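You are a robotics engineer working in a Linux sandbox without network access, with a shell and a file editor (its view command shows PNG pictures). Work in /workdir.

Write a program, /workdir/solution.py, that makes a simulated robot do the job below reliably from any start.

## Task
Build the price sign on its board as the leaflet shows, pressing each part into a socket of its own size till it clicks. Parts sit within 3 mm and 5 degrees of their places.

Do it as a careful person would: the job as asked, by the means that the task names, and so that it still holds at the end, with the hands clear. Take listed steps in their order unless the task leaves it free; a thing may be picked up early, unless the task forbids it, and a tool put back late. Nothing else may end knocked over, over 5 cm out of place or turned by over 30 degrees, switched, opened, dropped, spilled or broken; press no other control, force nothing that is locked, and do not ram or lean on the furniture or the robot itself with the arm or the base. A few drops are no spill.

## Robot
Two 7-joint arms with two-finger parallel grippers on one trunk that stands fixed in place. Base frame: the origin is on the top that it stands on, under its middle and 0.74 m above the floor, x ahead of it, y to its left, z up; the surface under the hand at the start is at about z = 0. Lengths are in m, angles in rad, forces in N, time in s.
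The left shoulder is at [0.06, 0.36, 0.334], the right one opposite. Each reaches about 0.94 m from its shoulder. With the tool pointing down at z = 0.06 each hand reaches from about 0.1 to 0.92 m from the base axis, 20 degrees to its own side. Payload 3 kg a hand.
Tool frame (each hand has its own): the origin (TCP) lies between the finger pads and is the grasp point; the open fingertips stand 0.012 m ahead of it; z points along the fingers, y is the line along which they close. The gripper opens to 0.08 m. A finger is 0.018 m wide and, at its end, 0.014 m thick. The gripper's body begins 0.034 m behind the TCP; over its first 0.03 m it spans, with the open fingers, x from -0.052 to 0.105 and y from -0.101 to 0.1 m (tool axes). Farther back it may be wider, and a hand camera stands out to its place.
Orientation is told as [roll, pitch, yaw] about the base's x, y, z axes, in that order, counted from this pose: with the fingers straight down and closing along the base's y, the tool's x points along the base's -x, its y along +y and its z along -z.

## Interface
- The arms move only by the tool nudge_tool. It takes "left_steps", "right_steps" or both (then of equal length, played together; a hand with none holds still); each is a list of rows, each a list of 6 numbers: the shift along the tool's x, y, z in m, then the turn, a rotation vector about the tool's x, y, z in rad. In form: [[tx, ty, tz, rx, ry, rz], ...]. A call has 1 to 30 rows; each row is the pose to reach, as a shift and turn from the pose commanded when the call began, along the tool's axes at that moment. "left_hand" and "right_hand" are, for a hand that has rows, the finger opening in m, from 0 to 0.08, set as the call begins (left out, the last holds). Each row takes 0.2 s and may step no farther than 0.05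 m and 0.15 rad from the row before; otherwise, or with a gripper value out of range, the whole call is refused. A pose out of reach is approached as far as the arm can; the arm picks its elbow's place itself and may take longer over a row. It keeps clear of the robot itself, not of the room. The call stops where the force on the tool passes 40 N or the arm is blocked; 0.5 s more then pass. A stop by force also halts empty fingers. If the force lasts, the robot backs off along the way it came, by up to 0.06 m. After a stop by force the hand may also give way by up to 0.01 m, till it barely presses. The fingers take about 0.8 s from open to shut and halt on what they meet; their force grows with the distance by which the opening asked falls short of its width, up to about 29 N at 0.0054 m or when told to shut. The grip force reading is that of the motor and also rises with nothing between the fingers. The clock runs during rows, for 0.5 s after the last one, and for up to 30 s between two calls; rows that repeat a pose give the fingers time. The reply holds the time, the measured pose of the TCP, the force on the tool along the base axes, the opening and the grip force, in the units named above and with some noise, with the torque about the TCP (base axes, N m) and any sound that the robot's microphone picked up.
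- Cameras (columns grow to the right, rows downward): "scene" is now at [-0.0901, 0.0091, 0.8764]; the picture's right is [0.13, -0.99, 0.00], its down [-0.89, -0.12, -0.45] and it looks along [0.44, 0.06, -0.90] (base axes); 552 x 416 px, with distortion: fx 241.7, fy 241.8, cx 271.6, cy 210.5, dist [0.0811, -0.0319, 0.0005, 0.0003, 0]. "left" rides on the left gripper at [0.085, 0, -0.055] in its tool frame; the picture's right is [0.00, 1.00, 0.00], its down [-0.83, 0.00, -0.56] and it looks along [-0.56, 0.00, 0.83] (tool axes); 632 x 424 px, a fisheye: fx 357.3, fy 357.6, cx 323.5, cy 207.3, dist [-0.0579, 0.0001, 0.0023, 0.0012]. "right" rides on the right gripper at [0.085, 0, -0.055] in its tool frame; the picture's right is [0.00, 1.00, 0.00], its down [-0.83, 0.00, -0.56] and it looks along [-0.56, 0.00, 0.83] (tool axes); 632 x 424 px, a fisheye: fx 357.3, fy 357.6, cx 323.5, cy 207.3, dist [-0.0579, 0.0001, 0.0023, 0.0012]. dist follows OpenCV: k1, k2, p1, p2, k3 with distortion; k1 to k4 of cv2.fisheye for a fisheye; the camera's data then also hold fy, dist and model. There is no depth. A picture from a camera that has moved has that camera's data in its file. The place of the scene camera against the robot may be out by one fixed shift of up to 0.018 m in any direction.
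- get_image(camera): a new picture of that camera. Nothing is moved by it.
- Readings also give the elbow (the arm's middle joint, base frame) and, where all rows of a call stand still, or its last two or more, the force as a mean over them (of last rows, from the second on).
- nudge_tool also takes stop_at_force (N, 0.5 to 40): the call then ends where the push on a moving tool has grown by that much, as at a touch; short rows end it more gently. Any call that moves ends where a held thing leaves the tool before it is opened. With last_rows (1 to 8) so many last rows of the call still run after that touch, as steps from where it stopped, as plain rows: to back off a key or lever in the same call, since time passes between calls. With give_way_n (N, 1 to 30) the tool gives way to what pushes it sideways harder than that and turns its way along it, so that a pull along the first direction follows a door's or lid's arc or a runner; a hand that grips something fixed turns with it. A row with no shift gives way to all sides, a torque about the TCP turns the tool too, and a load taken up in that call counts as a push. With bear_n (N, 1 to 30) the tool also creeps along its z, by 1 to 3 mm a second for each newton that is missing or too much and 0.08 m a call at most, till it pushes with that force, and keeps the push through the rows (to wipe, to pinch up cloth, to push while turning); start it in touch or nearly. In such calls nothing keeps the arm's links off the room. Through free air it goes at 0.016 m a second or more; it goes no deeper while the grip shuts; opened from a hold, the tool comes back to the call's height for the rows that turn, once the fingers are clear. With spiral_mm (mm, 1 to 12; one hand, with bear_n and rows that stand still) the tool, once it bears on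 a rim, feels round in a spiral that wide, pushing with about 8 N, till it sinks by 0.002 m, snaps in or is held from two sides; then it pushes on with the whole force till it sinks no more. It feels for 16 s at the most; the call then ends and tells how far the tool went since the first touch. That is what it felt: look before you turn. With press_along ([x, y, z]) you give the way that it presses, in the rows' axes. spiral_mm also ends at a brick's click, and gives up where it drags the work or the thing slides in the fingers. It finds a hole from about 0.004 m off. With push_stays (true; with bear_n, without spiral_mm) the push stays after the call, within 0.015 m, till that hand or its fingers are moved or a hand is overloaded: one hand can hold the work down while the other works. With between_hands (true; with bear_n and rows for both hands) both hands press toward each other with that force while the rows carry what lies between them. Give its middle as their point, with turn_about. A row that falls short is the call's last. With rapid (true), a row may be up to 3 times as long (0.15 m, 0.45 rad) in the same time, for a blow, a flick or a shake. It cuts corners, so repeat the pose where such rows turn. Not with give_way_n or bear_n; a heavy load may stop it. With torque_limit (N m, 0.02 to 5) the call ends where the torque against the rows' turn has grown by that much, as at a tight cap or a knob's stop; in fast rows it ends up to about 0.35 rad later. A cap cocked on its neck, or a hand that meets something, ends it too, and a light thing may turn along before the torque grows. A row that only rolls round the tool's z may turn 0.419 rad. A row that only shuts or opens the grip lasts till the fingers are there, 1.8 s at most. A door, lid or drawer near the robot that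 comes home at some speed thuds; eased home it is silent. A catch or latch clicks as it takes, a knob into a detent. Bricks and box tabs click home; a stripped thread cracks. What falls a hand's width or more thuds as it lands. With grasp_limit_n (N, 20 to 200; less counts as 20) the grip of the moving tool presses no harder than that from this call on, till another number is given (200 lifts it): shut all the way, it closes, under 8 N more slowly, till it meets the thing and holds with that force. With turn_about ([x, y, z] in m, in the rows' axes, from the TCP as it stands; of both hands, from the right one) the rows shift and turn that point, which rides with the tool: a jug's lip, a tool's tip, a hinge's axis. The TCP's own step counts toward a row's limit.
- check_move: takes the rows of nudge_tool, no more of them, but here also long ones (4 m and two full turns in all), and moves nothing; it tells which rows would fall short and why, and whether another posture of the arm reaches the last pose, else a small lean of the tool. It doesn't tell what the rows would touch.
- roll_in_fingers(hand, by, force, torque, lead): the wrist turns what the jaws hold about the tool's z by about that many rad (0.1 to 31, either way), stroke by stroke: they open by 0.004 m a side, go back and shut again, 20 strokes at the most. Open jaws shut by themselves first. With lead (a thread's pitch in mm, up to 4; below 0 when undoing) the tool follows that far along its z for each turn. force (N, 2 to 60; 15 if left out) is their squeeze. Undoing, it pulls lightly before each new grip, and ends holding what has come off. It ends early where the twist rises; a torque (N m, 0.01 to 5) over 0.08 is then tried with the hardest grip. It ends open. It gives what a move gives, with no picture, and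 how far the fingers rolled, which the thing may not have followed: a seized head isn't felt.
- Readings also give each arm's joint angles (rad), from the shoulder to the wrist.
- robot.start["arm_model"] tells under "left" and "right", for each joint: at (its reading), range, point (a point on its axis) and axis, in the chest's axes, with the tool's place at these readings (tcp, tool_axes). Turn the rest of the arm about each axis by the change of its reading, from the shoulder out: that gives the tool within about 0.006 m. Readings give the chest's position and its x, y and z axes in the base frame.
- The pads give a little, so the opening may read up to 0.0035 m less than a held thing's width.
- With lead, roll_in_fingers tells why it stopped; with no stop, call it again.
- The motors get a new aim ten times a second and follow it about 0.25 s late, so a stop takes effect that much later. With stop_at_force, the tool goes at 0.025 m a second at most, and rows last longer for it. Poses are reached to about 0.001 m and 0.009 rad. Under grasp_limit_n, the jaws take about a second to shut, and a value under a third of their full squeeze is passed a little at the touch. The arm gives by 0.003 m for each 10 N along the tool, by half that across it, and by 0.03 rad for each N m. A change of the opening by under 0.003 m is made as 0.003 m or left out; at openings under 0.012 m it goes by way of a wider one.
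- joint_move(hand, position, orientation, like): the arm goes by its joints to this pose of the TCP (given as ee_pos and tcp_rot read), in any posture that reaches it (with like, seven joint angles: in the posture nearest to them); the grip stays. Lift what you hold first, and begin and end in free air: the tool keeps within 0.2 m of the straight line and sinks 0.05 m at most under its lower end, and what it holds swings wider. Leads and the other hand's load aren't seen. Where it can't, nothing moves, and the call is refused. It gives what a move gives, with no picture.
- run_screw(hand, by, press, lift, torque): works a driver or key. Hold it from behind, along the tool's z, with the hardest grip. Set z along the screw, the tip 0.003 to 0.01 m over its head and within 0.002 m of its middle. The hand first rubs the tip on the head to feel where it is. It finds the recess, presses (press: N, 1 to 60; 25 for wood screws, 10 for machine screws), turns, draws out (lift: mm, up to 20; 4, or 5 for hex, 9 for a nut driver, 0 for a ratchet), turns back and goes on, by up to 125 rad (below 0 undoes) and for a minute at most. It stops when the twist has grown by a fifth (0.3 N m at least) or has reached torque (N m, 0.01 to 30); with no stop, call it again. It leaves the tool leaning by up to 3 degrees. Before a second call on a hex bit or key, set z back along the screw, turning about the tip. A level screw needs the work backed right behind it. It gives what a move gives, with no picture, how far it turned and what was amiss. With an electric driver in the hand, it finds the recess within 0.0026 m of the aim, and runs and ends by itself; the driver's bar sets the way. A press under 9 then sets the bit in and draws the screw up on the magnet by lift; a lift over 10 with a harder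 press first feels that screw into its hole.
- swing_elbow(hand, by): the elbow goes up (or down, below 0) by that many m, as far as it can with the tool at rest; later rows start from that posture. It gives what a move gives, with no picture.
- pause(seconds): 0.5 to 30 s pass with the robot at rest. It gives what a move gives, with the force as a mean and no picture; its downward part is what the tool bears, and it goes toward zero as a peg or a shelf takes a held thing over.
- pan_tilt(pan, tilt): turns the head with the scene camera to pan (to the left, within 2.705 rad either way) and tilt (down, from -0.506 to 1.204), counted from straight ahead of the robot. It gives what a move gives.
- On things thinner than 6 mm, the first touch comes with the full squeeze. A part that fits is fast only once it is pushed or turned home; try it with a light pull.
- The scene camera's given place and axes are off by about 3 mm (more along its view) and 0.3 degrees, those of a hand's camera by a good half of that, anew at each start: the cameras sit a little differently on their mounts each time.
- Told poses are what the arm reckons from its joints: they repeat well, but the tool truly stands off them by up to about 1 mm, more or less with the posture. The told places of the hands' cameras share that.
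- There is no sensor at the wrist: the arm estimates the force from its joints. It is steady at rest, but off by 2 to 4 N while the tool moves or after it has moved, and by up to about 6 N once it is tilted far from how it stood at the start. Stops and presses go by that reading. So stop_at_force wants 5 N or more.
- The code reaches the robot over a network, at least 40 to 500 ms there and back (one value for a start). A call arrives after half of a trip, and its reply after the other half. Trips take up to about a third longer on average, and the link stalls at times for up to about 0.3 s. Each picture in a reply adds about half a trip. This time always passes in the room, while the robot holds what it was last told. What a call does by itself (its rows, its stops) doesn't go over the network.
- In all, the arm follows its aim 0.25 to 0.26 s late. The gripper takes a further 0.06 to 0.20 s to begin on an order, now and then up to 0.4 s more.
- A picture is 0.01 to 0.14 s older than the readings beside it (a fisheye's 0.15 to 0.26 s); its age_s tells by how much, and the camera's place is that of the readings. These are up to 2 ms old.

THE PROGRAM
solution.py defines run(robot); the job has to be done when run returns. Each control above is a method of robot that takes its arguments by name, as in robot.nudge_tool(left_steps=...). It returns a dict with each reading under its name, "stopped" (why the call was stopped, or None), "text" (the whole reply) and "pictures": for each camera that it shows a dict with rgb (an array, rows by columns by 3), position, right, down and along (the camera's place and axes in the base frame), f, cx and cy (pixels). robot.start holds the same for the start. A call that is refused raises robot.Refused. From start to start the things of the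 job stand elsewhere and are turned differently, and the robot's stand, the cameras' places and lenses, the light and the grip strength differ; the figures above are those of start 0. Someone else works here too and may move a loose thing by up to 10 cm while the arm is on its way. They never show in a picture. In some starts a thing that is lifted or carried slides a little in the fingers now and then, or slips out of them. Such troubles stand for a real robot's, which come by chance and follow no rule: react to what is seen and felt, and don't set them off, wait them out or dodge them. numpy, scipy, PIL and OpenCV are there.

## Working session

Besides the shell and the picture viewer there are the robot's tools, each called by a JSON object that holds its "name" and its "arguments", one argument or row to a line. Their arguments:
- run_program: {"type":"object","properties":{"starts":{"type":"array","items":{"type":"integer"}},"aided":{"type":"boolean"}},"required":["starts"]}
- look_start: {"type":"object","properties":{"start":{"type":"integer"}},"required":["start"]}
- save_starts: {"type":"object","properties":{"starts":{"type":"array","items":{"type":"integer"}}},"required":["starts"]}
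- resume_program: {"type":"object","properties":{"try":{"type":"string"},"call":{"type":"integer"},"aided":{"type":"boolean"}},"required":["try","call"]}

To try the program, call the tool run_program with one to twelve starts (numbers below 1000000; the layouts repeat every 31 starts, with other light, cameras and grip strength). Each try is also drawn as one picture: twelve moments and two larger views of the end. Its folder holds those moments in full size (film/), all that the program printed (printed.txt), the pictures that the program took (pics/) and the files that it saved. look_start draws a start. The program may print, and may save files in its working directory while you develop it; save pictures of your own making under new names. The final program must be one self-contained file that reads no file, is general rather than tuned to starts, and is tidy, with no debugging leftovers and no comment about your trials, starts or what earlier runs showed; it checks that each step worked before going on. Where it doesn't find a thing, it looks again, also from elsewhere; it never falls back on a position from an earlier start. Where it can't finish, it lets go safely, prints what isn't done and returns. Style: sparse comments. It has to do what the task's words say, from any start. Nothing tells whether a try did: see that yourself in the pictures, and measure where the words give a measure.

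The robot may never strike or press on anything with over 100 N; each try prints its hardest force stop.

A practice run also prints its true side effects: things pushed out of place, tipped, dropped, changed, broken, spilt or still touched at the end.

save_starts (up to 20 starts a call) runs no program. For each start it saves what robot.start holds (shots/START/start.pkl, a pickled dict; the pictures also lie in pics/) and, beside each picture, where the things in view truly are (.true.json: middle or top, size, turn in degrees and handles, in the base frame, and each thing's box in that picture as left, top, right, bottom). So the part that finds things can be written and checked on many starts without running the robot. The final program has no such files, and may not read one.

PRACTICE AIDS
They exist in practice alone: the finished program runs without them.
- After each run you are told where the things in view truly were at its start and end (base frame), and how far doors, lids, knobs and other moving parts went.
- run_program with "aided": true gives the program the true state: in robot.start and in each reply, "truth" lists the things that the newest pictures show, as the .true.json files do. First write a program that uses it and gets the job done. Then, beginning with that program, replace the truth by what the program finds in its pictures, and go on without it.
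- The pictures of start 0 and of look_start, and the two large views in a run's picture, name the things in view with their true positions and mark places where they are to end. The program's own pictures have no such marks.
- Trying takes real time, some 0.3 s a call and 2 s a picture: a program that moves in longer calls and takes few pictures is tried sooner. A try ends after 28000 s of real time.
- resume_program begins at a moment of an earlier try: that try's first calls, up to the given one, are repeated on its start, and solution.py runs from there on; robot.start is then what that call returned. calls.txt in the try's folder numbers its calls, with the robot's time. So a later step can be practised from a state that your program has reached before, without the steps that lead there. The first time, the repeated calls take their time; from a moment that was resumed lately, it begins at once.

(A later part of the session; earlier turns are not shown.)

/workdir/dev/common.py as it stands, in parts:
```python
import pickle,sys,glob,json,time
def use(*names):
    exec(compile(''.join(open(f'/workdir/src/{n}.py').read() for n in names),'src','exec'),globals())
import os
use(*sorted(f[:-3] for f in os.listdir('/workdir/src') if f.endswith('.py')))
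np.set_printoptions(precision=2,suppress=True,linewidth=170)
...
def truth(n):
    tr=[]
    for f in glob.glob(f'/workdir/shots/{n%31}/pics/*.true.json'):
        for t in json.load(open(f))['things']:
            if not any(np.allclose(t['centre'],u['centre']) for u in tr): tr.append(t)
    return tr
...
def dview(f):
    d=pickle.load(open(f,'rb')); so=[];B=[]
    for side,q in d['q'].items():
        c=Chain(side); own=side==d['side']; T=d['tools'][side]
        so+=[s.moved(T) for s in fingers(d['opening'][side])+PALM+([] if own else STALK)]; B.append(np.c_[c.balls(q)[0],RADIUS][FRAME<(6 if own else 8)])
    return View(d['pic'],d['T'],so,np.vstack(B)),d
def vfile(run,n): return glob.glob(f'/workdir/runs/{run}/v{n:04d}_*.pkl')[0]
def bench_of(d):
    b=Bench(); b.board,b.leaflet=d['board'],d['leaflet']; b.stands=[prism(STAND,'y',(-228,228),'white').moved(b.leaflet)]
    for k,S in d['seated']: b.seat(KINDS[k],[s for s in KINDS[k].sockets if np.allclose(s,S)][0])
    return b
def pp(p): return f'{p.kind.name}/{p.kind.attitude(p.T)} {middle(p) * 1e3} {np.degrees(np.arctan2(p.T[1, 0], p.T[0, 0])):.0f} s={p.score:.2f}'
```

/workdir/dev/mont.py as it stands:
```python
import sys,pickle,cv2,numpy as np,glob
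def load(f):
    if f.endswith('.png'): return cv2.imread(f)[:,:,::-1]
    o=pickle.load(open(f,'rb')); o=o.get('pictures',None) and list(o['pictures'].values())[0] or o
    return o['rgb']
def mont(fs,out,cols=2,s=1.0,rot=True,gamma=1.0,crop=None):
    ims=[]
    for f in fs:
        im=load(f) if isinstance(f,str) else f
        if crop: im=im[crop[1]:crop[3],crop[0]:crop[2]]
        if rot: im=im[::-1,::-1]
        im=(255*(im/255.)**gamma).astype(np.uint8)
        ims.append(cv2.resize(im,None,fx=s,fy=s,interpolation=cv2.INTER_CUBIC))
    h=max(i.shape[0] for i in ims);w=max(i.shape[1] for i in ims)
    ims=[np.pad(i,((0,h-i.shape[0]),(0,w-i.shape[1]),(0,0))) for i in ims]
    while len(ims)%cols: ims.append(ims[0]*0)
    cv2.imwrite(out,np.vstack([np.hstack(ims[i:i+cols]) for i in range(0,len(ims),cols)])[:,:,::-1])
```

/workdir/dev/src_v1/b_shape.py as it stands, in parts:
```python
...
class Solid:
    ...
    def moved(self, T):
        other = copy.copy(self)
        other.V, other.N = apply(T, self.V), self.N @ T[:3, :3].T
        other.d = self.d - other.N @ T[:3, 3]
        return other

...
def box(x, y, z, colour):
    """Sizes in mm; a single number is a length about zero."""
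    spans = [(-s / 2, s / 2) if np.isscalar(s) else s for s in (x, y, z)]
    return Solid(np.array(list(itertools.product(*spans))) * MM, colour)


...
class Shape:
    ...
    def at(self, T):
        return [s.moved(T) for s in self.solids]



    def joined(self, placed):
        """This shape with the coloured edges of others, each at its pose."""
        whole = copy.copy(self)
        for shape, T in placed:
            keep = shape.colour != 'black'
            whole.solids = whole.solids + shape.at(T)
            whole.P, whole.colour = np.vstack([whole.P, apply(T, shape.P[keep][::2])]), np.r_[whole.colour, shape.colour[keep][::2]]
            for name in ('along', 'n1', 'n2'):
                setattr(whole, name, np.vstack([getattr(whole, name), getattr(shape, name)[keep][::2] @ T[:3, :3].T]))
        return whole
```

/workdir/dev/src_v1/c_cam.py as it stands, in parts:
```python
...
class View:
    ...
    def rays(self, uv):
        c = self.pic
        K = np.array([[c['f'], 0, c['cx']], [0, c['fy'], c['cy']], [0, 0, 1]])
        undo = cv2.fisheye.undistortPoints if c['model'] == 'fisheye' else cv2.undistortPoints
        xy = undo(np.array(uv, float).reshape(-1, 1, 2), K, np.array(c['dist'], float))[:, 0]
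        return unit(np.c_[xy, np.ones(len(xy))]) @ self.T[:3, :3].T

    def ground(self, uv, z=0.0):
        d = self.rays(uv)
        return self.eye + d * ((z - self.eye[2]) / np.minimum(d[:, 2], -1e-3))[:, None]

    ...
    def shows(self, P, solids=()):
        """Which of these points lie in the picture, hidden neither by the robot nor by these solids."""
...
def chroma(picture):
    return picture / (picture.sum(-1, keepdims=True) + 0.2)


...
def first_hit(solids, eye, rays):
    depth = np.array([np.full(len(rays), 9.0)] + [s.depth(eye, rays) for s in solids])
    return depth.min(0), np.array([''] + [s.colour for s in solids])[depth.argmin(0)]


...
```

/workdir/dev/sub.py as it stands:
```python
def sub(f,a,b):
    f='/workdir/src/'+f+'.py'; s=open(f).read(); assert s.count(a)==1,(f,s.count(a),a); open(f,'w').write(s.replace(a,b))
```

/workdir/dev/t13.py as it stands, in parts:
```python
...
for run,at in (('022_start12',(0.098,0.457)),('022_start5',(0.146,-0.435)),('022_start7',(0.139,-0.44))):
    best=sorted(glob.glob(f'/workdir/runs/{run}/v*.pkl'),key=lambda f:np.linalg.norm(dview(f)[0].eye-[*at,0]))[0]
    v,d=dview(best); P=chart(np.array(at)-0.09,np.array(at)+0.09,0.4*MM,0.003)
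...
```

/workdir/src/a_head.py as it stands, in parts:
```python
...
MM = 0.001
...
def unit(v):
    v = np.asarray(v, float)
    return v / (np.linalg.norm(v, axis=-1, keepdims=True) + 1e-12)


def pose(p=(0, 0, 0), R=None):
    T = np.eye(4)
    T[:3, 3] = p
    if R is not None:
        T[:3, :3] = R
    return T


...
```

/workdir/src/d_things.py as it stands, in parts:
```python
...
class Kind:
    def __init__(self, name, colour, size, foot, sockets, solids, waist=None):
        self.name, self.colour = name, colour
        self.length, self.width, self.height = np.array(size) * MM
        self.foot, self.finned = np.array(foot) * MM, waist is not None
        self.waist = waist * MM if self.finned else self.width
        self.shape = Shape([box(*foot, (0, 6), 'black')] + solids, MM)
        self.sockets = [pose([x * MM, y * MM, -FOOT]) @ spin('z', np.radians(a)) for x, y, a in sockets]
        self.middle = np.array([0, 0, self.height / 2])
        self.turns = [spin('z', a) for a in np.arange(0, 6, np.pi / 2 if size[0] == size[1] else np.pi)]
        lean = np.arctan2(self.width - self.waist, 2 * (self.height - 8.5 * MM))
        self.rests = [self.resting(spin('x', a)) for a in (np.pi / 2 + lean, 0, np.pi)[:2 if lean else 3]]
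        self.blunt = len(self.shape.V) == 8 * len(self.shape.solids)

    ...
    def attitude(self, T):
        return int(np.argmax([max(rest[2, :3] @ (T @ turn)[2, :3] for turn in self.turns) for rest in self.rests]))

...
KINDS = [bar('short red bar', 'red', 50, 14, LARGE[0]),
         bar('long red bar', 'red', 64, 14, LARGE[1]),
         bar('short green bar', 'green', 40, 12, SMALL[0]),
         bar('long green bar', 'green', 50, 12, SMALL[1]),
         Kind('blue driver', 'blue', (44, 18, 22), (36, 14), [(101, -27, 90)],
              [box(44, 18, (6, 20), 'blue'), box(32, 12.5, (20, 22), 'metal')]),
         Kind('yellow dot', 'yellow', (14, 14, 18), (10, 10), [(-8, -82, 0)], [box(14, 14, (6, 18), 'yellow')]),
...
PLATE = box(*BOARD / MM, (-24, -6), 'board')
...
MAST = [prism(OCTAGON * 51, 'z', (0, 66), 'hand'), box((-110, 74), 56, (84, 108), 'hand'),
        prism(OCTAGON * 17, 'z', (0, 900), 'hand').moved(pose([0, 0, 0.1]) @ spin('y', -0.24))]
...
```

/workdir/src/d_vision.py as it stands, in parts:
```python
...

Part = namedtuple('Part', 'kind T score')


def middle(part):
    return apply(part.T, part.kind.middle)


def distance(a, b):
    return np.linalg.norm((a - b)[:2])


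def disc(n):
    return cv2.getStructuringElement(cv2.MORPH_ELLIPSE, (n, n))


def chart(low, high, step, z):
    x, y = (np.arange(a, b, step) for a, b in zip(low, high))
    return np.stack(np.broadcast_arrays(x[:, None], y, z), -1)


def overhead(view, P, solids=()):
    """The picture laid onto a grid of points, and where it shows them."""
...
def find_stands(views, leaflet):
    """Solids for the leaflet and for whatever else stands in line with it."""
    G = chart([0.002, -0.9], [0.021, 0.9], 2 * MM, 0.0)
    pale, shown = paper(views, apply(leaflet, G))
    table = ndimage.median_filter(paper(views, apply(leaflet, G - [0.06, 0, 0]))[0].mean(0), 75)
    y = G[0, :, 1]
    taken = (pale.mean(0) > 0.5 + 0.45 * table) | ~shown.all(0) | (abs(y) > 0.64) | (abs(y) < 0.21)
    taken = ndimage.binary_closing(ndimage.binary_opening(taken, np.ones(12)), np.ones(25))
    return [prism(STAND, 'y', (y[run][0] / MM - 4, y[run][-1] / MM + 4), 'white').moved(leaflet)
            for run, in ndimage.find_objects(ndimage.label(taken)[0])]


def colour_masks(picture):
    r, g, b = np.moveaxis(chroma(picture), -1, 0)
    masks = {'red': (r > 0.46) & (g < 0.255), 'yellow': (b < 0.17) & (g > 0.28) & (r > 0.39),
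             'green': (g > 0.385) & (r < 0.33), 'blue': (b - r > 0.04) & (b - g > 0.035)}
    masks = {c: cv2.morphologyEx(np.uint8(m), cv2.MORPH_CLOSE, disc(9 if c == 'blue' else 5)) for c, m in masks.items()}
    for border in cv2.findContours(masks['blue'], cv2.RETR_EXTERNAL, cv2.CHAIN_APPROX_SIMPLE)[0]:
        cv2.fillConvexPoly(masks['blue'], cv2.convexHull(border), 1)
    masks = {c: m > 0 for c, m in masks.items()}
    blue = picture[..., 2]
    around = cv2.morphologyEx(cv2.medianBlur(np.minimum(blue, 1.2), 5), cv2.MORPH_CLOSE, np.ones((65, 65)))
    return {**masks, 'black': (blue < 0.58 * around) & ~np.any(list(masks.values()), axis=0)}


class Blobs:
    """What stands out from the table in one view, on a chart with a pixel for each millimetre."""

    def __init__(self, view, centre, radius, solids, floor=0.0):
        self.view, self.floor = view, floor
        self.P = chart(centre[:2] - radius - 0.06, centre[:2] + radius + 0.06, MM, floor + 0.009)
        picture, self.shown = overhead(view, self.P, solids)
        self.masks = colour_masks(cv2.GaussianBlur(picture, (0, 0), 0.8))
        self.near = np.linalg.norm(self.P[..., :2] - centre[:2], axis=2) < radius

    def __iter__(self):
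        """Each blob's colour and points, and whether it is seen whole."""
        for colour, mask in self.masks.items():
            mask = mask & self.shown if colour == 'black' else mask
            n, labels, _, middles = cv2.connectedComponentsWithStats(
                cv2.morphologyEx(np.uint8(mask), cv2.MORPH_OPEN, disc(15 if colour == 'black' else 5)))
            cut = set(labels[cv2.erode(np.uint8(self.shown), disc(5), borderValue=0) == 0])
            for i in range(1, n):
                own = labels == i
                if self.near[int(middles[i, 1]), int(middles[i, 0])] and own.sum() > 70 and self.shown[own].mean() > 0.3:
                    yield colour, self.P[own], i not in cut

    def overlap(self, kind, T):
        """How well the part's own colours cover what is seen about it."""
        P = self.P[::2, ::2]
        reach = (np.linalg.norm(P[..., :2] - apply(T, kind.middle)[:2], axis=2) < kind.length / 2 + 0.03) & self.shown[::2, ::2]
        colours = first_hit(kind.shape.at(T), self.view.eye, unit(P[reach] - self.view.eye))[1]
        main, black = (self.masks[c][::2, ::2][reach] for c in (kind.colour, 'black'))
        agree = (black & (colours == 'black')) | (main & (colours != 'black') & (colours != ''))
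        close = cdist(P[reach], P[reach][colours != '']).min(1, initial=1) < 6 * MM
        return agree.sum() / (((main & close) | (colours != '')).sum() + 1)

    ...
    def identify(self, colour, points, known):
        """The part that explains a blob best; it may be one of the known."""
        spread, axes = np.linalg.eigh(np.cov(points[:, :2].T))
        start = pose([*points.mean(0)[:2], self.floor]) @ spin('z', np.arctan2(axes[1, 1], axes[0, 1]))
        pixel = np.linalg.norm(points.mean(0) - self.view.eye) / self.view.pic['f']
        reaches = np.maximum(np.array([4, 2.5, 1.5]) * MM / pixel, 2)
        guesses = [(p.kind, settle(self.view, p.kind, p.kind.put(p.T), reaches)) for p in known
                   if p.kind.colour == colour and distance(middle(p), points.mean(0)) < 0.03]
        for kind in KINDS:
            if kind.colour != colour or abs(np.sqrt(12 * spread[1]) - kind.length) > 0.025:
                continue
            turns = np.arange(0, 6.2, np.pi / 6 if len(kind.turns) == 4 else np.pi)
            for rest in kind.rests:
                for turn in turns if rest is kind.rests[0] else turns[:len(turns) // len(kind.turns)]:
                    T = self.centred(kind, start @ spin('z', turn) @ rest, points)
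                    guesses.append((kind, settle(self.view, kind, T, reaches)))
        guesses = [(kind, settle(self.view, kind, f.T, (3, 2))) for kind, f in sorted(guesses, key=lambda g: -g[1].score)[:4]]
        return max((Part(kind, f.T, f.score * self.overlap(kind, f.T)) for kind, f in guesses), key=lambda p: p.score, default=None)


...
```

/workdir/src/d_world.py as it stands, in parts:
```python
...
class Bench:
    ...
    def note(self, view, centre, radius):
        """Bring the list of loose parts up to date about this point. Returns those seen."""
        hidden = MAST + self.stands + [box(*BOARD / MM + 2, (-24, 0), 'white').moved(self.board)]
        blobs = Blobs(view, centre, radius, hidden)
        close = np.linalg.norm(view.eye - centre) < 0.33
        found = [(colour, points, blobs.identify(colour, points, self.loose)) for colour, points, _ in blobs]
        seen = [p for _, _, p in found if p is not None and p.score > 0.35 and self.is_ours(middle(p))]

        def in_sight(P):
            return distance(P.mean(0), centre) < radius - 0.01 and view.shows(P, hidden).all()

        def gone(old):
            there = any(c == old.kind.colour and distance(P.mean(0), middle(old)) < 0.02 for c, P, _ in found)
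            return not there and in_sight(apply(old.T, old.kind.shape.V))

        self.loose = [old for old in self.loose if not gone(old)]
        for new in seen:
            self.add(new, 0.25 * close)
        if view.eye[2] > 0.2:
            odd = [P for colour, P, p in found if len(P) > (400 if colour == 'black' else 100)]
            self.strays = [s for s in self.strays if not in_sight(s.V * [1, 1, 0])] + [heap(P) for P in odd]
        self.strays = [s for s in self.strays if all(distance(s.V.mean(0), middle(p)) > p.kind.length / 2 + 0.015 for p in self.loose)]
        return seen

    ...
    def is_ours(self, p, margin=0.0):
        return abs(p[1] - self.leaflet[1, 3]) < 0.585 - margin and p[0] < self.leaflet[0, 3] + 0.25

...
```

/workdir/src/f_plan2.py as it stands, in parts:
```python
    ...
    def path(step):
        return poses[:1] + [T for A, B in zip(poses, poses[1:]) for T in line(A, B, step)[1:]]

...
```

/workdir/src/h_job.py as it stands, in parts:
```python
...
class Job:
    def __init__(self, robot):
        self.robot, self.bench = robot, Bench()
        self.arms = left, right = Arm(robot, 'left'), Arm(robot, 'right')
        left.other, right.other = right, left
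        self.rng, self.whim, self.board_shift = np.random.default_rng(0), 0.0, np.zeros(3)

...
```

```bash
cd /workdir && cp -r src /tmp/src_v2 && cd dev && cat sub.py && cat > e1.py <<'E'
from sub import sub
sub('b_shape','''        return [s.moved(T) for s in self.solids]



    def joined''','''        return [s.moved(T) for s in self.solids]

    def surface(self, count):
        """Points spread over the outside, with their normals and colours."""
        hulls = [(s, ConvexHull(s.V)) for s in self.solids]
        corners, normals, colours = map(np.array, zip(*[(s.V[face], plane[:3], s.colour) for s, hull in hulls
                                                        for face, plane in zip(hull.simplices, hull.equations)]))
        area = np.linalg.norm(np.cross(corners[:, 1] - corners[:, 0], corners[:, 2] - corners[:, 0]), axis=1)
        face = np.searchsorted(np.cumsum(area) / area.sum(), (np.arange(count) + 0.5) / count)
        P = np.einsum('ni,nij->nj', np.random.default_rng(0).dirichlet(np.ones(3), count), corners[face])
        bare = np.all([((P + 0.1 * MM * normals[face]) @ s.N.T + s.d).max(1) > 0 for s in self.solids], axis=0)
        return P[bare], normals[face][bare], colours[face][bare]

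    def joined''')
sub('c_cam','''    depth = np.array([np.full(len(rays), 9.0)] + [s.depth(eye, rays) for s in solids])
    return depth.min(0), np.array([''] + [s.colour for s in solids])[depth.argmin(0)]
''','''    """The distance along each ray to the nearest solid, and its colour."""
    depth, colour = np.full(len(rays), 9.0), np.full(len(rays), '', 'U6')
    for s in solids:
        corners = unit(s.V - eye)
        axis = corners.mean(0)
        cone = (corners @ axis).min()
        near = np.flatnonzero((rays @ axis >= cone) | (cone <= 0))
        if len(near):
            d = s.depth(eye, rays[near])
            colour[near[d < depth[near]]] = s.colour
            depth[near] = np.minimum(depth[near], d)
    return depth, colour
''')
sub('d_things','''Kind('blue driver', 'blue', (44, 18, 22), (36, 14), [(101, -27, 90)],
              [box(44, 18, (6, 20), 'blue'), box(32, 12.5, (20, 22), 'metal')]),''','''Kind('blue driver', 'blue', (44, 18, 20), (36, 14), [(101, -27, 90)],
              [box(44, 18, (6, 18), 'blue'), box(32, 14, (18, 20), 'metal')]),''')
sub('d_things','''        self.sockets = [pose''','''        self.cloud = self.shape.surface(1600)
        self.sockets = [pose''')
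sub('d_vision',''''y', (y[run][0] / MM - 4, y[run][-1] / MM + 4), 'white')''',''''y', (y[run][0] / MM - 4, y[run][-1] / MM + 4), 'paper')''')
sub('d_vision','''def colour_masks(picture):
    r, g, b = np.moveaxis(chroma(picture), -1, 0)
    masks = {'red': (r > 0.46) & (g < 0.255), 'yellow': (b < 0.17) & (g > 0.28) & (r > 0.39),
             'green': (g > 0.385) & (r < 0.33), 'blue': (b - r > 0.04) & (b - g > 0.035)}
    masks = {c: cv2.morphologyEx(np.uint8(m), cv2.MORPH_CLOSE, disc(9 if c == 'blue' else 5)) for c, m in masks.items()}
    for border in cv2.findContours(masks['blue'], cv2.RETR_EXTERNAL, cv2.CHAIN_APPROX_SIMPLE)[0]:
        cv2.fillConvexPoly(masks['blue'], cv2.convexHull(border), 1)
    masks = {c: m > 0 for c, m in masks.items()}
    blue = picture[..., 2]
    around = cv2.morphologyEx(cv2.medianBlur(np.minimum(blue, 1.2), 5), cv2.MORPH_CLOSE, np.ones((65, 65)))
    return {**masks, 'black': (blue < 0.58 * around) & ~np.any(list(masks.values()), axis=0)}
''','''def morph(mask, operation, size):
    return cv2.morphologyEx(np.uint8(mask), operation, disc(size)) > 0


def colour_masks(picture, gain=1.0):
    """Where each colour is seen; a gain lets fainter ones pass."""
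    r, g, b = np.moveaxis(chroma(gain * picture + (1 - gain) * picture.mean(2, keepdims=True)), -1, 0)
    return {'red': (r > 0.46) & (g < 0.255), 'yellow': (b < 0.17) & (g > 0.28) & (r > 0.39),
            'green': (g > 0.385) & (r < 0.33), 'blue': (b - r > 0.04 * gain) & (b - g > 0.035 * gain)}


def patches(mask, faint):
    """The mask with the faint pixels that join it, each piece filled out to be convex."""
    out = np.zeros(mask.shape, np.uint8)
    joined = ndimage.binary_propagation(mask, np.ones((3, 3)), morph(mask | faint, cv2.MORPH_CLOSE, 5))
    for border in cv2.findContours(np.uint8(joined), cv2.RETR_EXTERNAL, cv2.CHAIN_APPROX_SIMPLE)[0]:
        cv2.fillConvexPoly(out, cv2.convexHull(border), 1)
    return out > 0
''')
sub('d_vision','''        self.masks = colour_masks(cv2.GaussianBlur(picture, (0, 0), 0.8))
''','''        picture = cv2.GaussianBlur(picture, (0, 0), 0.8)
        self.masks = {c: morph(m, cv2.MORPH_CLOSE, 1 if c == 'blue' else 5) for c, m in colour_masks(picture).items()}
        self.bodies = {c: patches(self.masks[c], m) for c, m in colour_masks(picture, FAINT).items()}
        around = cv2.morphologyEx(cv2.medianBlur(np.minimum(picture[..., 2], 1.2), 5), cv2.MORPH_CLOSE, np.ones((65, 65)))
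        self.masks['black'] = (picture[..., 2] < 0.58 * around) & ~np.any(list(self.masks.values()), axis=0)
        self.bodies['black'] = self.masks['black'] & self.shown & ~np.any(list(self.bodies.values()), axis=0)
''')
sub('d_vision','''        """Each blob's colour and points, and whether it is seen whole."""
        for colour, mask in self.masks.items():
            mask = mask & self.shown if colour == 'black' else mask
            n, labels, _, middles = cv2.connectedComponentsWithStats(
                cv2.morphologyEx(np.uint8(mask), cv2.MORPH_OPEN, disc(15 if colour == 'black' else 5)))
            cut = set(labels[cv2.erode(np.uint8(self.shown), disc(5), borderValue=0) == 0])
            for i in range(1, n):
                own = labels == i
                if self.near[int(middles[i, 1]), int(middles[i, 0])] and own.sum() > 70 and self.shown[own].mean() > 0.3:
                    yield colour, self.P[own], i not in cut
''','''        """Each blob's colour and points."""
        for colour, mask in self.bodies.items():
            n, labels, _, middles = cv2.connectedComponentsWithStats(np.uint8(morph(mask, cv2.MORPH_OPEN, 15 if colour == 'black' else 5)))
            for i in range(1, n):
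                own = labels == i
                if self.near[int(middles[i, 1]), int(middles[i, 0])] and own.sum() > 70 and self.shown[own].mean() > 0.3:
                    yield colour, self.P[own]
''')
sub('d_vision','''        agree = (black & (colours == 'black')) | (main & (colours != 'black') & (colours != ''))
''','''        agree = (black & (colours == 'black')) | (main & (colours == kind.colour)) | (~main & (colours == 'metal'))
''')
sub('d_vision','''Part = namedtuple('Part', 'kind T score')
''','''Part = namedtuple('Part', 'kind T score')
FAINT = 1.7
''')
sub('d_vision','''    def __init__(self, view, centre, radius, solids, floor=0.0):
        self.view, self.floor = view, floor
        self.P = chart(centre[:2] - radius - 0.06, centre[:2] + radius + 0.06, MM, floor + 0.009)''','''    def __init__(self, view, centre, radius, solids):
        self.view, self.P = view, chart(centre[:2] - radius - 0.06, centre[:2] + radius + 0.06, MM, 0.009)''')
sub('d_vision','''pose([*points.mean(0)[:2], self.floor])''','''pose([*points.mean(0)[:2], 0])''')
sub('d_world','''for colour, points, _ in blobs]''','''for colour, points in blobs]''')
E
python3 e1.py; cat replay.py; sed -i "s/(-228,228),'white')/(-228,228),'paper')/" common.py; du -sh cache 2>/dev/null; cp -r cache /tmp/cache_v2
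```

```text
def sub(f,a,b):
    f='/workdir/src/'+f+'.py'; s=open(f).read(); assert s.count(a)==1,(f,s.count(a),a); open(f,'w').write(s.replace(a,b))
from common import *
def views_of(n):
    for r in ('019','020','017'):
        fs=sorted(glob.glob(f'/workdir/runs/{r}_start{n}/v00[012]*_look.pkl'))[:8]
        if fs: return [dview(f)[0] for f in fs]
    return [surveyview(f) for f in sorted(glob.glob(f'/workdir/runs/014_start{n}/v*.pkl'))]
def stage(n):
    f=f'/workdir/dev/cache/stage{n}.pkl'; V=views_of(n); b=Bench()
    if os.path.exists(f): b.board,b.leaflet=pickle.load(open(f,'rb'))
    else:
        gaze=np.mean([v.ground([v.size/2])[0][1] for v in V]); area=[-0.06,gaze-0.62],[0.76,gaze+0.62]
        assert b.find_board(V,chart(*area,3*MM,RIM)); s,b.leaflet=find_leaflet(V,chart(*area,2*MM,0.0),b.board); pickle.dump((b.board,b.leaflet),open(f,'wb'))
    b.stands=find_stands(V,b.leaflet); return V,b
def load_bench(n):
    d=pickle.load(open(f'/workdir/dev/cache/bench{n}.pkl','rb')); b=Bench(); b.board,b.leaflet=d['board'],d['leaflet']
    b.stands=[Solid(V,'white') for V in d['stands']]; b.strays=[Solid(V,'white') for V in d['strays']]; b.loose=[Part(KINDS[k],T,s) for k,T,s in d['loose']]; return b
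if __name__=='__main__':
  os.makedirs('/workdir/dev/cache',exist_ok=True)
  for n in map(int,sys.argv[1:]):
    V,b=stage(n); t=time.time()
    for v in V: b.note(v,v.ground([v.size/2])[0],0.27)
    pickle.dump(dict(board=b.board,leaflet=b.leaflet,stands=[s.V for s in b.stands],strays=[s.V for s in b.strays],loose=[(KINDS.index(p.kind),p.T,p.score) for p in b.loose]),open(f'/workdir/dev/cache/bench{n}.pkl','wb'))
    bad=[t['name']+str(t['centre'][:2]) for t in truth(n) if t['name'] in [k.name for k in KINDS] and not any(p.kind.name==t['name'] and distance(middle(p),np.array(t['centre']))<0.005 and p.kind.attitude(p.T)==(1 if 'driver' in t['name'] else 0) for p in b.loose)]
    sp=lambda p:f'{p.kind.name[:6]}/{p.kind.attitude(p.T)}({middle(p)[0]*1e3:.0f},{middle(p)[1]*1e3:.0f}){p.score:.2f}'
    print(n,f'{time.time()-t:.0f}s',''.join(str(sum(p.kind is k for p in b.loose)) for k in KINDS),'strays',len(b.strays),*[sp(p) for p in b.loose if p.score<0.6 or p.kind.name in('visor','blue driver')],'BAD' if bad else '',*bad,flush=True)
376K	cache
```

```bash
cd /workdir/dev; export OMP_NUM_THREADS=1; sed -i "s#open(f'/workdir/src/{n}.py')#open(f'{SRC}/{n}.py')#; s#os.listdir('/workdir/src')#os.listdir(SRC)#; s#^import pickle,sys,glob,json,time#import pickle,sys,glob,json,time,os\nSRC=os.environ.get('SRC','/workdir/src')#" common.py
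cat > regress.py <<'E'
"""Identification of loose parts in saved views against the truth."""
from common import *
from collections import Counter
C=Counter(); scores=[]; names=[k.name for k in KINDS]
step=int(sys.argv[1])
for run in sys.argv[2:]:
    files=[f for f in sorted(glob.glob(f'/workdir/runs/{run}/v*.pkl')) if f.endswith(('come_over.pkl','set_down.pkl','look.pkl'))]
    for f in files[::step]:
        v,d=dview(f)
        if d['leaflet'] is None or d['truth'] is None: continue
        b=bench_of(d); far=f.endswith('look.pkl'); c=v.ground([v.size/2])[0] if far else d['tool'][:3,3]+d['tool'][:3,2]*(0.01-d['tool'][2,3])/d['tool'][2,2]; r=0.2 if far else 0.06
        seen=b.note(v,c,r); tr=[t for t in d['truth'] if t['name'] in names and t['foot_top_z'][0]<0.002]; tag=run[4:]+'/'+os.path.basename(f)[1:-4]
        for t in tr:
            p0=np.array(t['centre']); k=KINDS[names.index(t['name'])]
            if distance(p0,c)>r-0.02 or not v.shows(p0+np.array([[0,0,0],[.02,0,0],[-.02,0,0],[0,.02,0],[0,-.02,0]]),MAST+[PLATE.moved(b.board)]).all(): continue
            att={90:0,0:1,180:2}.get(int(round(t['tilt']/90))*90); m=[p for p in seen if distance(middle(p),p0)<0.012]
            ok=m and m[0].kind is k and k.attitude(m[0].T)==att and distance(middle(m[0]),p0)<0.0045
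            C[('far' if far else 'near','ok' if ok else 'wrong' if m else 'miss')]+=1
            if ok: scores.append(m[0].score)
            else: print(tag,t['name'],p0*1e3,t['tilt'],[pp(p) for p in m])
        for p in seen:
            if p.kind.colour=='blue': C['driver',p.kind.attitude(p.T)]+=1; C['driver score']+=p.score
            elif p.kind.finned: C['visor',p.score>0.6]+=1; p.score>0.6 or print(tag,'low',pp(p))
            elif not any(distance(middle(p),np.array(t['centre']))<0.012 for t in tr): C['false']+=1; print(tag,'false',pp(p))
print(dict(C),np.percentile(scores,[1,10,50]))
E
(SRC=/tmp/src_v2 python3 regress.py 1 024_start{30,28,12,5} > /tmp/r_old.txt 2>&1 &  python3 regress.py 1 024_start{30,28,12,5} > /tmp/r_new.txt 2>&1; wait); echo OLD; cut -c1-150 /tmp/r_old.txt | tail -25;  tail -1 /tmp/r_old.txt; echo NEW; cut -c1-150 /tmp/r_new.txt | tail -25; tail -1 /tmp/r_new.txt
```

```text
OLD
start30/0917_come_over low visor/0 [320.43 -72.48   5.67] 10 s=0.53
start30/1046_look low visor/1 [214.43 697.93  21.  ] 179 s=0.47
start30/1046_look low visor/1 [465.17 696.9   21.  ] 180 s=0.47
start28/0555_come_over blue driver [178. -43.  10.] 0 ['blue driver/0 [174.77 -43.32   9.  ] 99 s=0.51']
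start28/0558_come_over blue driver [178. -43.  10.] 0 ['blue driver/0 [181. -42.   9.] -81 s=0.52']
start28/0561_come_over blue driver [178. -43.  10.] 0 ['blue driver/0 [174.21 -43.25   9.  ] 99 s=0.54']
start28/0564_come_over blue driver [178. -43.  10.] 0 ['blue driver/0 [181.24 -42.03   9.  ] -81 s=0.50']
start28/0578_come_over blue driver [178. -43.  10.] 0 ['blue driver/0 [174.98 -43.13   9.  ] 99 s=0.46']
start28/0581_come_over blue driver [178. -43.  10.] 0 ['blue driver/0 [181.07 -41.65   9.  ] -80 s=0.48']
start28/0624_come_over low visor/0 [314.17 481.39   5.67] -140 s=0.55
start28/0658_come_over low visor/0 [483.17 166.03   5.67] -110 s=0.49
start28/0669_set_down low visor/0 [445.13  -2.51   5.67] 90 s=0.50
start28/0732_look low visor/1 [532.51 142.9   21.  ] 92 s=0.42
start12/0633_look long green bar [ 99. 460.   6.] 90 []
start12/0635_look long green bar [ 99. 460.   6.] 90 []
start12/0637_look long green bar [ 99. 460.   6.] 90 ['short green bar/0 [ 95.07 463.02   6.  ] -57 s=0.43']
start12/0649_look long green bar [ 99. 460.   6.] 90 []
start12/0651_look long green bar [ 99. 460.   6.] 90 []
start12/0653_look low visor/0 [285.38 349.32   5.67] -154 s=0.54
start12/0655_look long green bar [ 99. 460.   6.] 90 []
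start12/0680_come_over yellow dot [ 140. 1021.    7.] 90 []
start12/0775_set_down low visor/0 [356.2  251.24   5.67] 135 s=0.54
start5/0589_come_over low visor/0 [423.28 409.96   5.67] -49 s=0.57
start5/0638_come_over low visor/0 [ 446.97 -203.64    5.67] 135 s=0.60
{('near', 'ok'): 111, ('far', 'ok'): 198, ('far', 'miss'): 29, ('visor', np.True_): 49, ('far', 'wrong'): 5, ('driver', 1): 23, 'driver score': np.flo
{('near', 'ok'): 111, ('far', 'ok'): 198, ('far', 'miss'): 29, ('visor', np.True_): 49, ('far', 'wrong'): 5, ('driver', 1): 23, 'driver score': np.float64(20.98102257131207), ('visor', np.False_): 12, ('near', 'wrong'): 7, ('near', 'miss'): 2, ('driver', 0): 9} [0.44 0.55 0.68]
NEW
start30/0156_look long red bar [471. 393.   9.] 180 []
start30/0170_look long red bar [273. 499.   7.] 90 ['long red bar/0 [276.3  504.11   7.  ] -29 s=0.64']
start30/0224_look long red bar [471. 393.   9.] 180 ['short red bar/2 [465.24 389.91   9.  ] -143 s=0.39']
start30/0294_look long red bar [471. 393.   9.] 180 ['short red bar/2 [474.99 397.39   9.  ] -144 s=0.39']
start30/0395_look long green bar [ 396. -264.    6.] 90 ['long green bar/0 [ 401.63 -266.92    6.  ] -107 s=0.58']
start30/0583_look low visor/1 [337.   697.11  21.  ] -177 s=0.48
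start30/0917_come_over low visor/0 [320.43 -72.48   5.67] 10 s=0.53
start30/1046_look low visor/1 [214.43 697.93  21.  ] 179 s=0.47
start30/1046_look low visor/1 [465.17 696.9   21.  ] 180 s=0.47
start28/0624_come_over low visor/0 [314.17 481.39   5.67] -140 s=0.55
start28/0658_come_over low visor/0 [483.17 166.03   5.67] -110 s=0.49
start28/0669_set_down low visor/0 [445.13  -2.51   5.67] 90 s=0.50
start28/0732_look low visor/1 [532.51 142.9   21.  ] 92 s=0.42
start12/0633_look long green bar [ 99. 460.   6.] 90 []
start12/0635_look long green bar [ 99. 460.   6.] 90 []
start12/0649_look long green bar [ 99. 460.   6.] 90 []
start12/0651_look long green bar [ 99. 460.   6.] 90 []
start12/0653_look low visor/0 [285.38 349.32   5.67] -154 s=0.54
start12/0655_look long green bar [ 99. 460.   6.] 90 []
start12/0680_come_over yellow dot [ 140. 1021.    7.] 90 []
start12/0775_set_down low visor/0 [356.2  251.24   5.67] 135 s=0.54
start5/0589_come_over low visor/0 [423.28 409.96   5.67] -49 s=0.57
start5/0638_come_over low visor/0 [ 446.97 -203.64    5.67] 135 s=0.60
{('near', 'ok'): 119, ('far', 'ok'): 222, ('far', 'miss'): 6, ('visor', np.True_): 49, ('far', 'wrong'): 4, ('driver', 1): 32, 'driver score': np.floa
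{('near', 'ok'): 119, ('far', 'ok'): 222, ('far', 'miss'): 6, ('visor', np.True_): 49, ('far', 'wrong'): 4, ('driver', 1): 32, 'driver score': np.float64(22.01620839275533), ('visor', np.False_): 12, ('near', 'miss'): 1} [0.41 0.55 0.67]
```

```bash
cd /workdir/dev; export OMP_NUM_THREADS=1; cat > t1.py <<'E'
from common import *
ims=[]
for run,n,c in [('024_start12',680,(0.140,1.021)),('024_start30',156,(0.471,0.393)),('024_start30',224,(0.471,0.393)),('024_start30',294,(0.471,0.393)),('024_start30',917,(0.32,-0.072)),('024_start28',658,(0.483,0.166)),('024_start28',669,(0.445,0))]:
    v,d=dview(vfile(run,n)); c=np.r_[c,0]
    B=Blobs(v,c,0.02,[])
    pic,_=overhead(v,B.P)
    m=np.zeros(pic.shape); m2=m.copy()
    for k,col in dict(black=(120,120,120),red=(255,0,0),blue=(0,0,255),yellow=(255,255,0)).items(): m[B.masks[k]]=col; m2[B.bodies[k]]=col
    for col,pts in B:
        p=B.identify(col,pts,[]); print(n,col,len(pts),p and (pp(p),B.overlap(p.kind,p.T)))
    ims.append(cv2.resize(np.vstack([np.clip(pic*150,0,255),m,m2]).astype(np.uint8),None,fx=1.6,fy=1.6,interpolation=0))
h=min(i.shape[0] for i in ims)
cv2.imwrite('m0.png',np.hstack([i[:h] for i in ims])[...,::-1])
E
python3 t1.py
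```

```text
680 yellow 250 ('yellow dot/0 [ 139.05 1021.62    7.  ] -63 s=0.23', np.float64(0.41836734693877553))
224 red 689 ('long red bar/2 [471.32 392.68   9.  ] -143 s=0.53', np.float64(0.7655502392344498))
294 red 476 ('short red bar/2 [474.99 397.39   9.  ] -144 s=0.37', np.float64(0.6190476190476191))
917 black 2975 ('visor/0 [320.43 -72.48   5.67] 10 s=0.53', np.float64(0.9278350515463918))
658 black 3478 ('visor/0 [483.17 166.03   5.67] -110 s=0.49', np.float64(0.9395900755124056))
669 black 3576 ('visor/0 [445.13  -2.51   5.67] 90 s=0.50', np.float64(0.9475935828877006))
```

View /workdir/dev/m0.png

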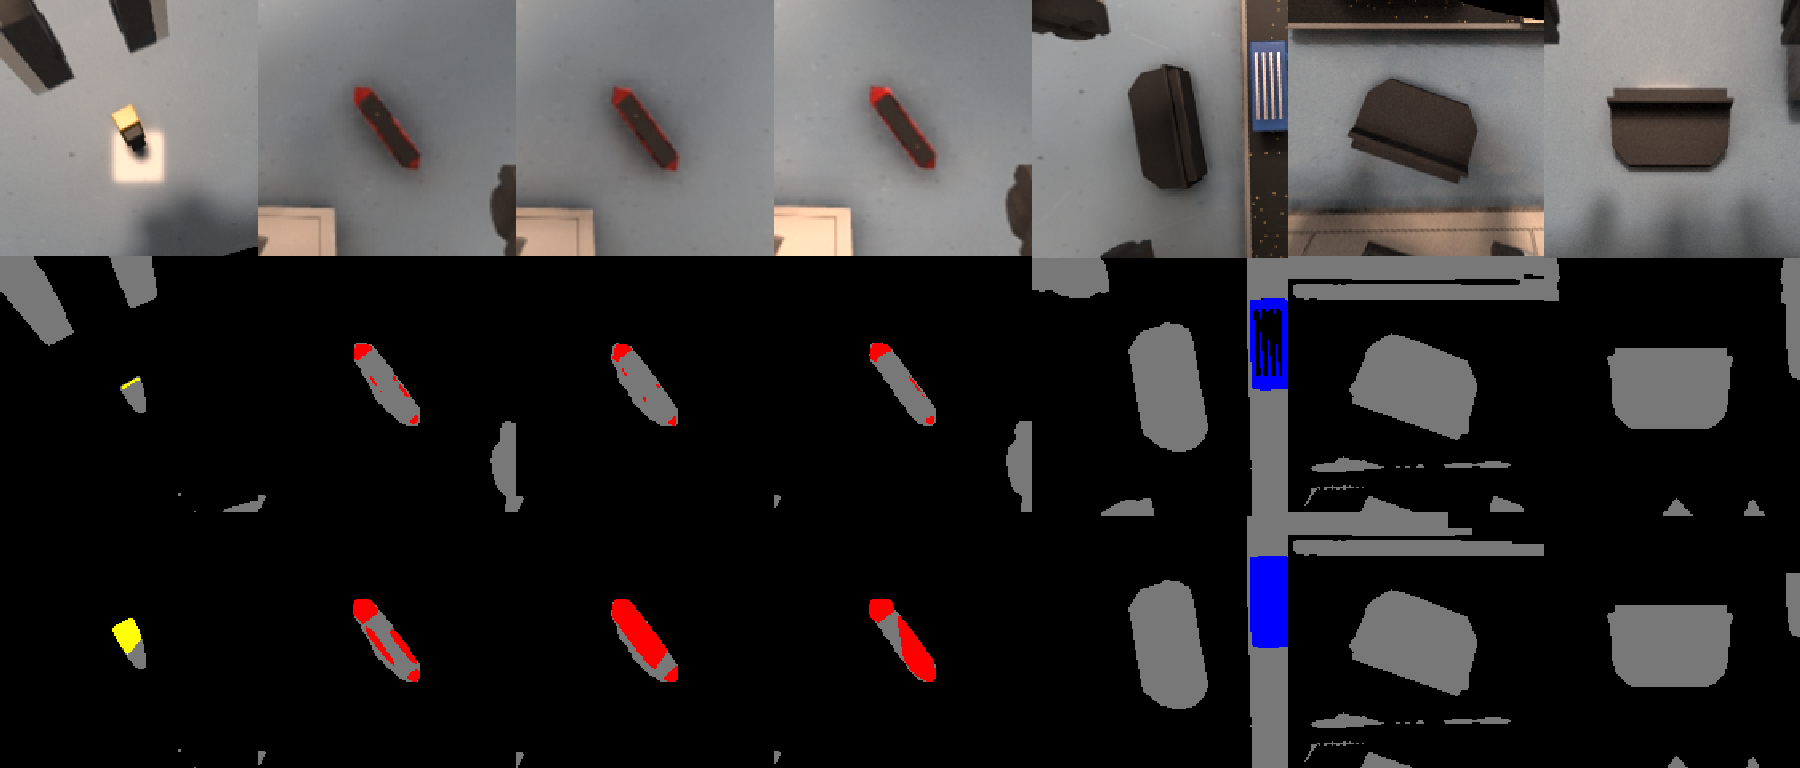

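```bash
cd /workdir/dev; export OMP_NUM_THREADS=1; cat > e1.py <<'E'
from sub import sub
sub('d_vision','FAINT = 1.7','FAINT = 2.2')
sub('d_vision','''def patches(mask, faint):
    """The mask with the faint pixels that join it, each piece filled out to be convex."""
    out = np.zeros(mask.shape, np.uint8)
    joined = ndimage.binary_propagation(mask, np.ones((3, 3)), morph(mask | faint, cv2.MORPH_CLOSE, 5))
    for border in cv2.findContours(np.uint8(joined), cv2.RETR_EXTERNAL, cv2.CHAIN_APPROX_SIMPLE)[0]:
        cv2.fillConvexPoly(out, cv2.convexHull(border), 1)
    return out > 0
''','''def patches(picture):
    """For each colour, where it is plain to see and the faint pixels that join those."""
    plain, faint = colour_masks(picture), colour_masks(picture, FAINT)
    return {c: ndimage.binary_propagation(m, np.ones((3, 3)), morph(m | faint[c], cv2.MORPH_CLOSE, 1 if c == 'blue' else 5))
            for c, m in plain.items()}


def convex(mask):
    out = np.zeros(mask.shape, np.uint8)
    for border in cv2.findContours(np.uint8(mask), cv2.RETR_EXTERNAL, cv2.CHAIN_APPROX_SIMPLE)[0]:
        cv2.fillConvexPoly(out, cv2.convexHull(border), 1)
    return out > 0
''')
sub('d_vision','''        self.masks = {c: morph(m, cv2.MORPH_CLOSE, 1 if c == 'blue' else 5) for c, m in colour_masks(picture).items()}
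        self.bodies = {c: patches(self.masks[c], m) for c, m in colour_masks(picture, FAINT).items()}
''','''        self.masks = patches(picture)
        self.bodies = {c: convex(morph(m, cv2.MORPH_CLOSE, 9 if c == 'blue' else 1)) for c, m in self.masks.items()}
''')
sub('d_world','< 0.585 - margin','< 0.57 - margin')
E
python3 e1.py; (python3 regress.py 1 024_start{30,28} > /tmp/r_old.txt 2>&1 &  python3 regress.py 1 024_start{12,5,26,17} > /tmp/r_new.txt 2>&1; wait); cat /tmp/r_old.txt /tmp/r_new.txt | grep -v 'low visor/0' | cut -c1-250
```

```text
start30/0156_look long red bar [471. 393.   9.] 180 []
start30/0583_look low visor/1 [337.   697.11  21.  ] -177 s=0.48
start30/1046_look low visor/1 [214.43 697.93  21.  ] 179 s=0.47
start30/1046_look low visor/1 [465.17 696.9   21.  ] 180 s=0.47
start28/0732_look low visor/1 [532.51 142.9   21.  ] 92 s=0.42
{('near', 'ok'): 50, ('far', 'ok'): 213, ('far', 'miss'): 1, ('visor', np.True_): 44, ('driver', 1): 30, 'driver score': np.float64(20.61618997447374), ('visor', np.False_): 8} [0.45 0.56 0.71]
start12/0633_look long green bar [ 99. 460.   6.] 90 []
start12/0635_look long green bar [ 99. 460.   6.] 90 []
start12/0649_look long green bar [ 99. 460.   6.] 90 []
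start12/0651_look long green bar [ 99. 460.   6.] 90 []
start12/0655_look long green bar [ 99. 460.   6.] 90 []
{('near', 'ok'): 126, ('far', 'ok'): 17, ('far', 'miss'): 5, ('visor', np.False_): 9, ('driver', 1): 6, 'driver score': np.float64(4.297997839744681), ('visor', np.True_): 10} [0.47 0.59 0.67]
```

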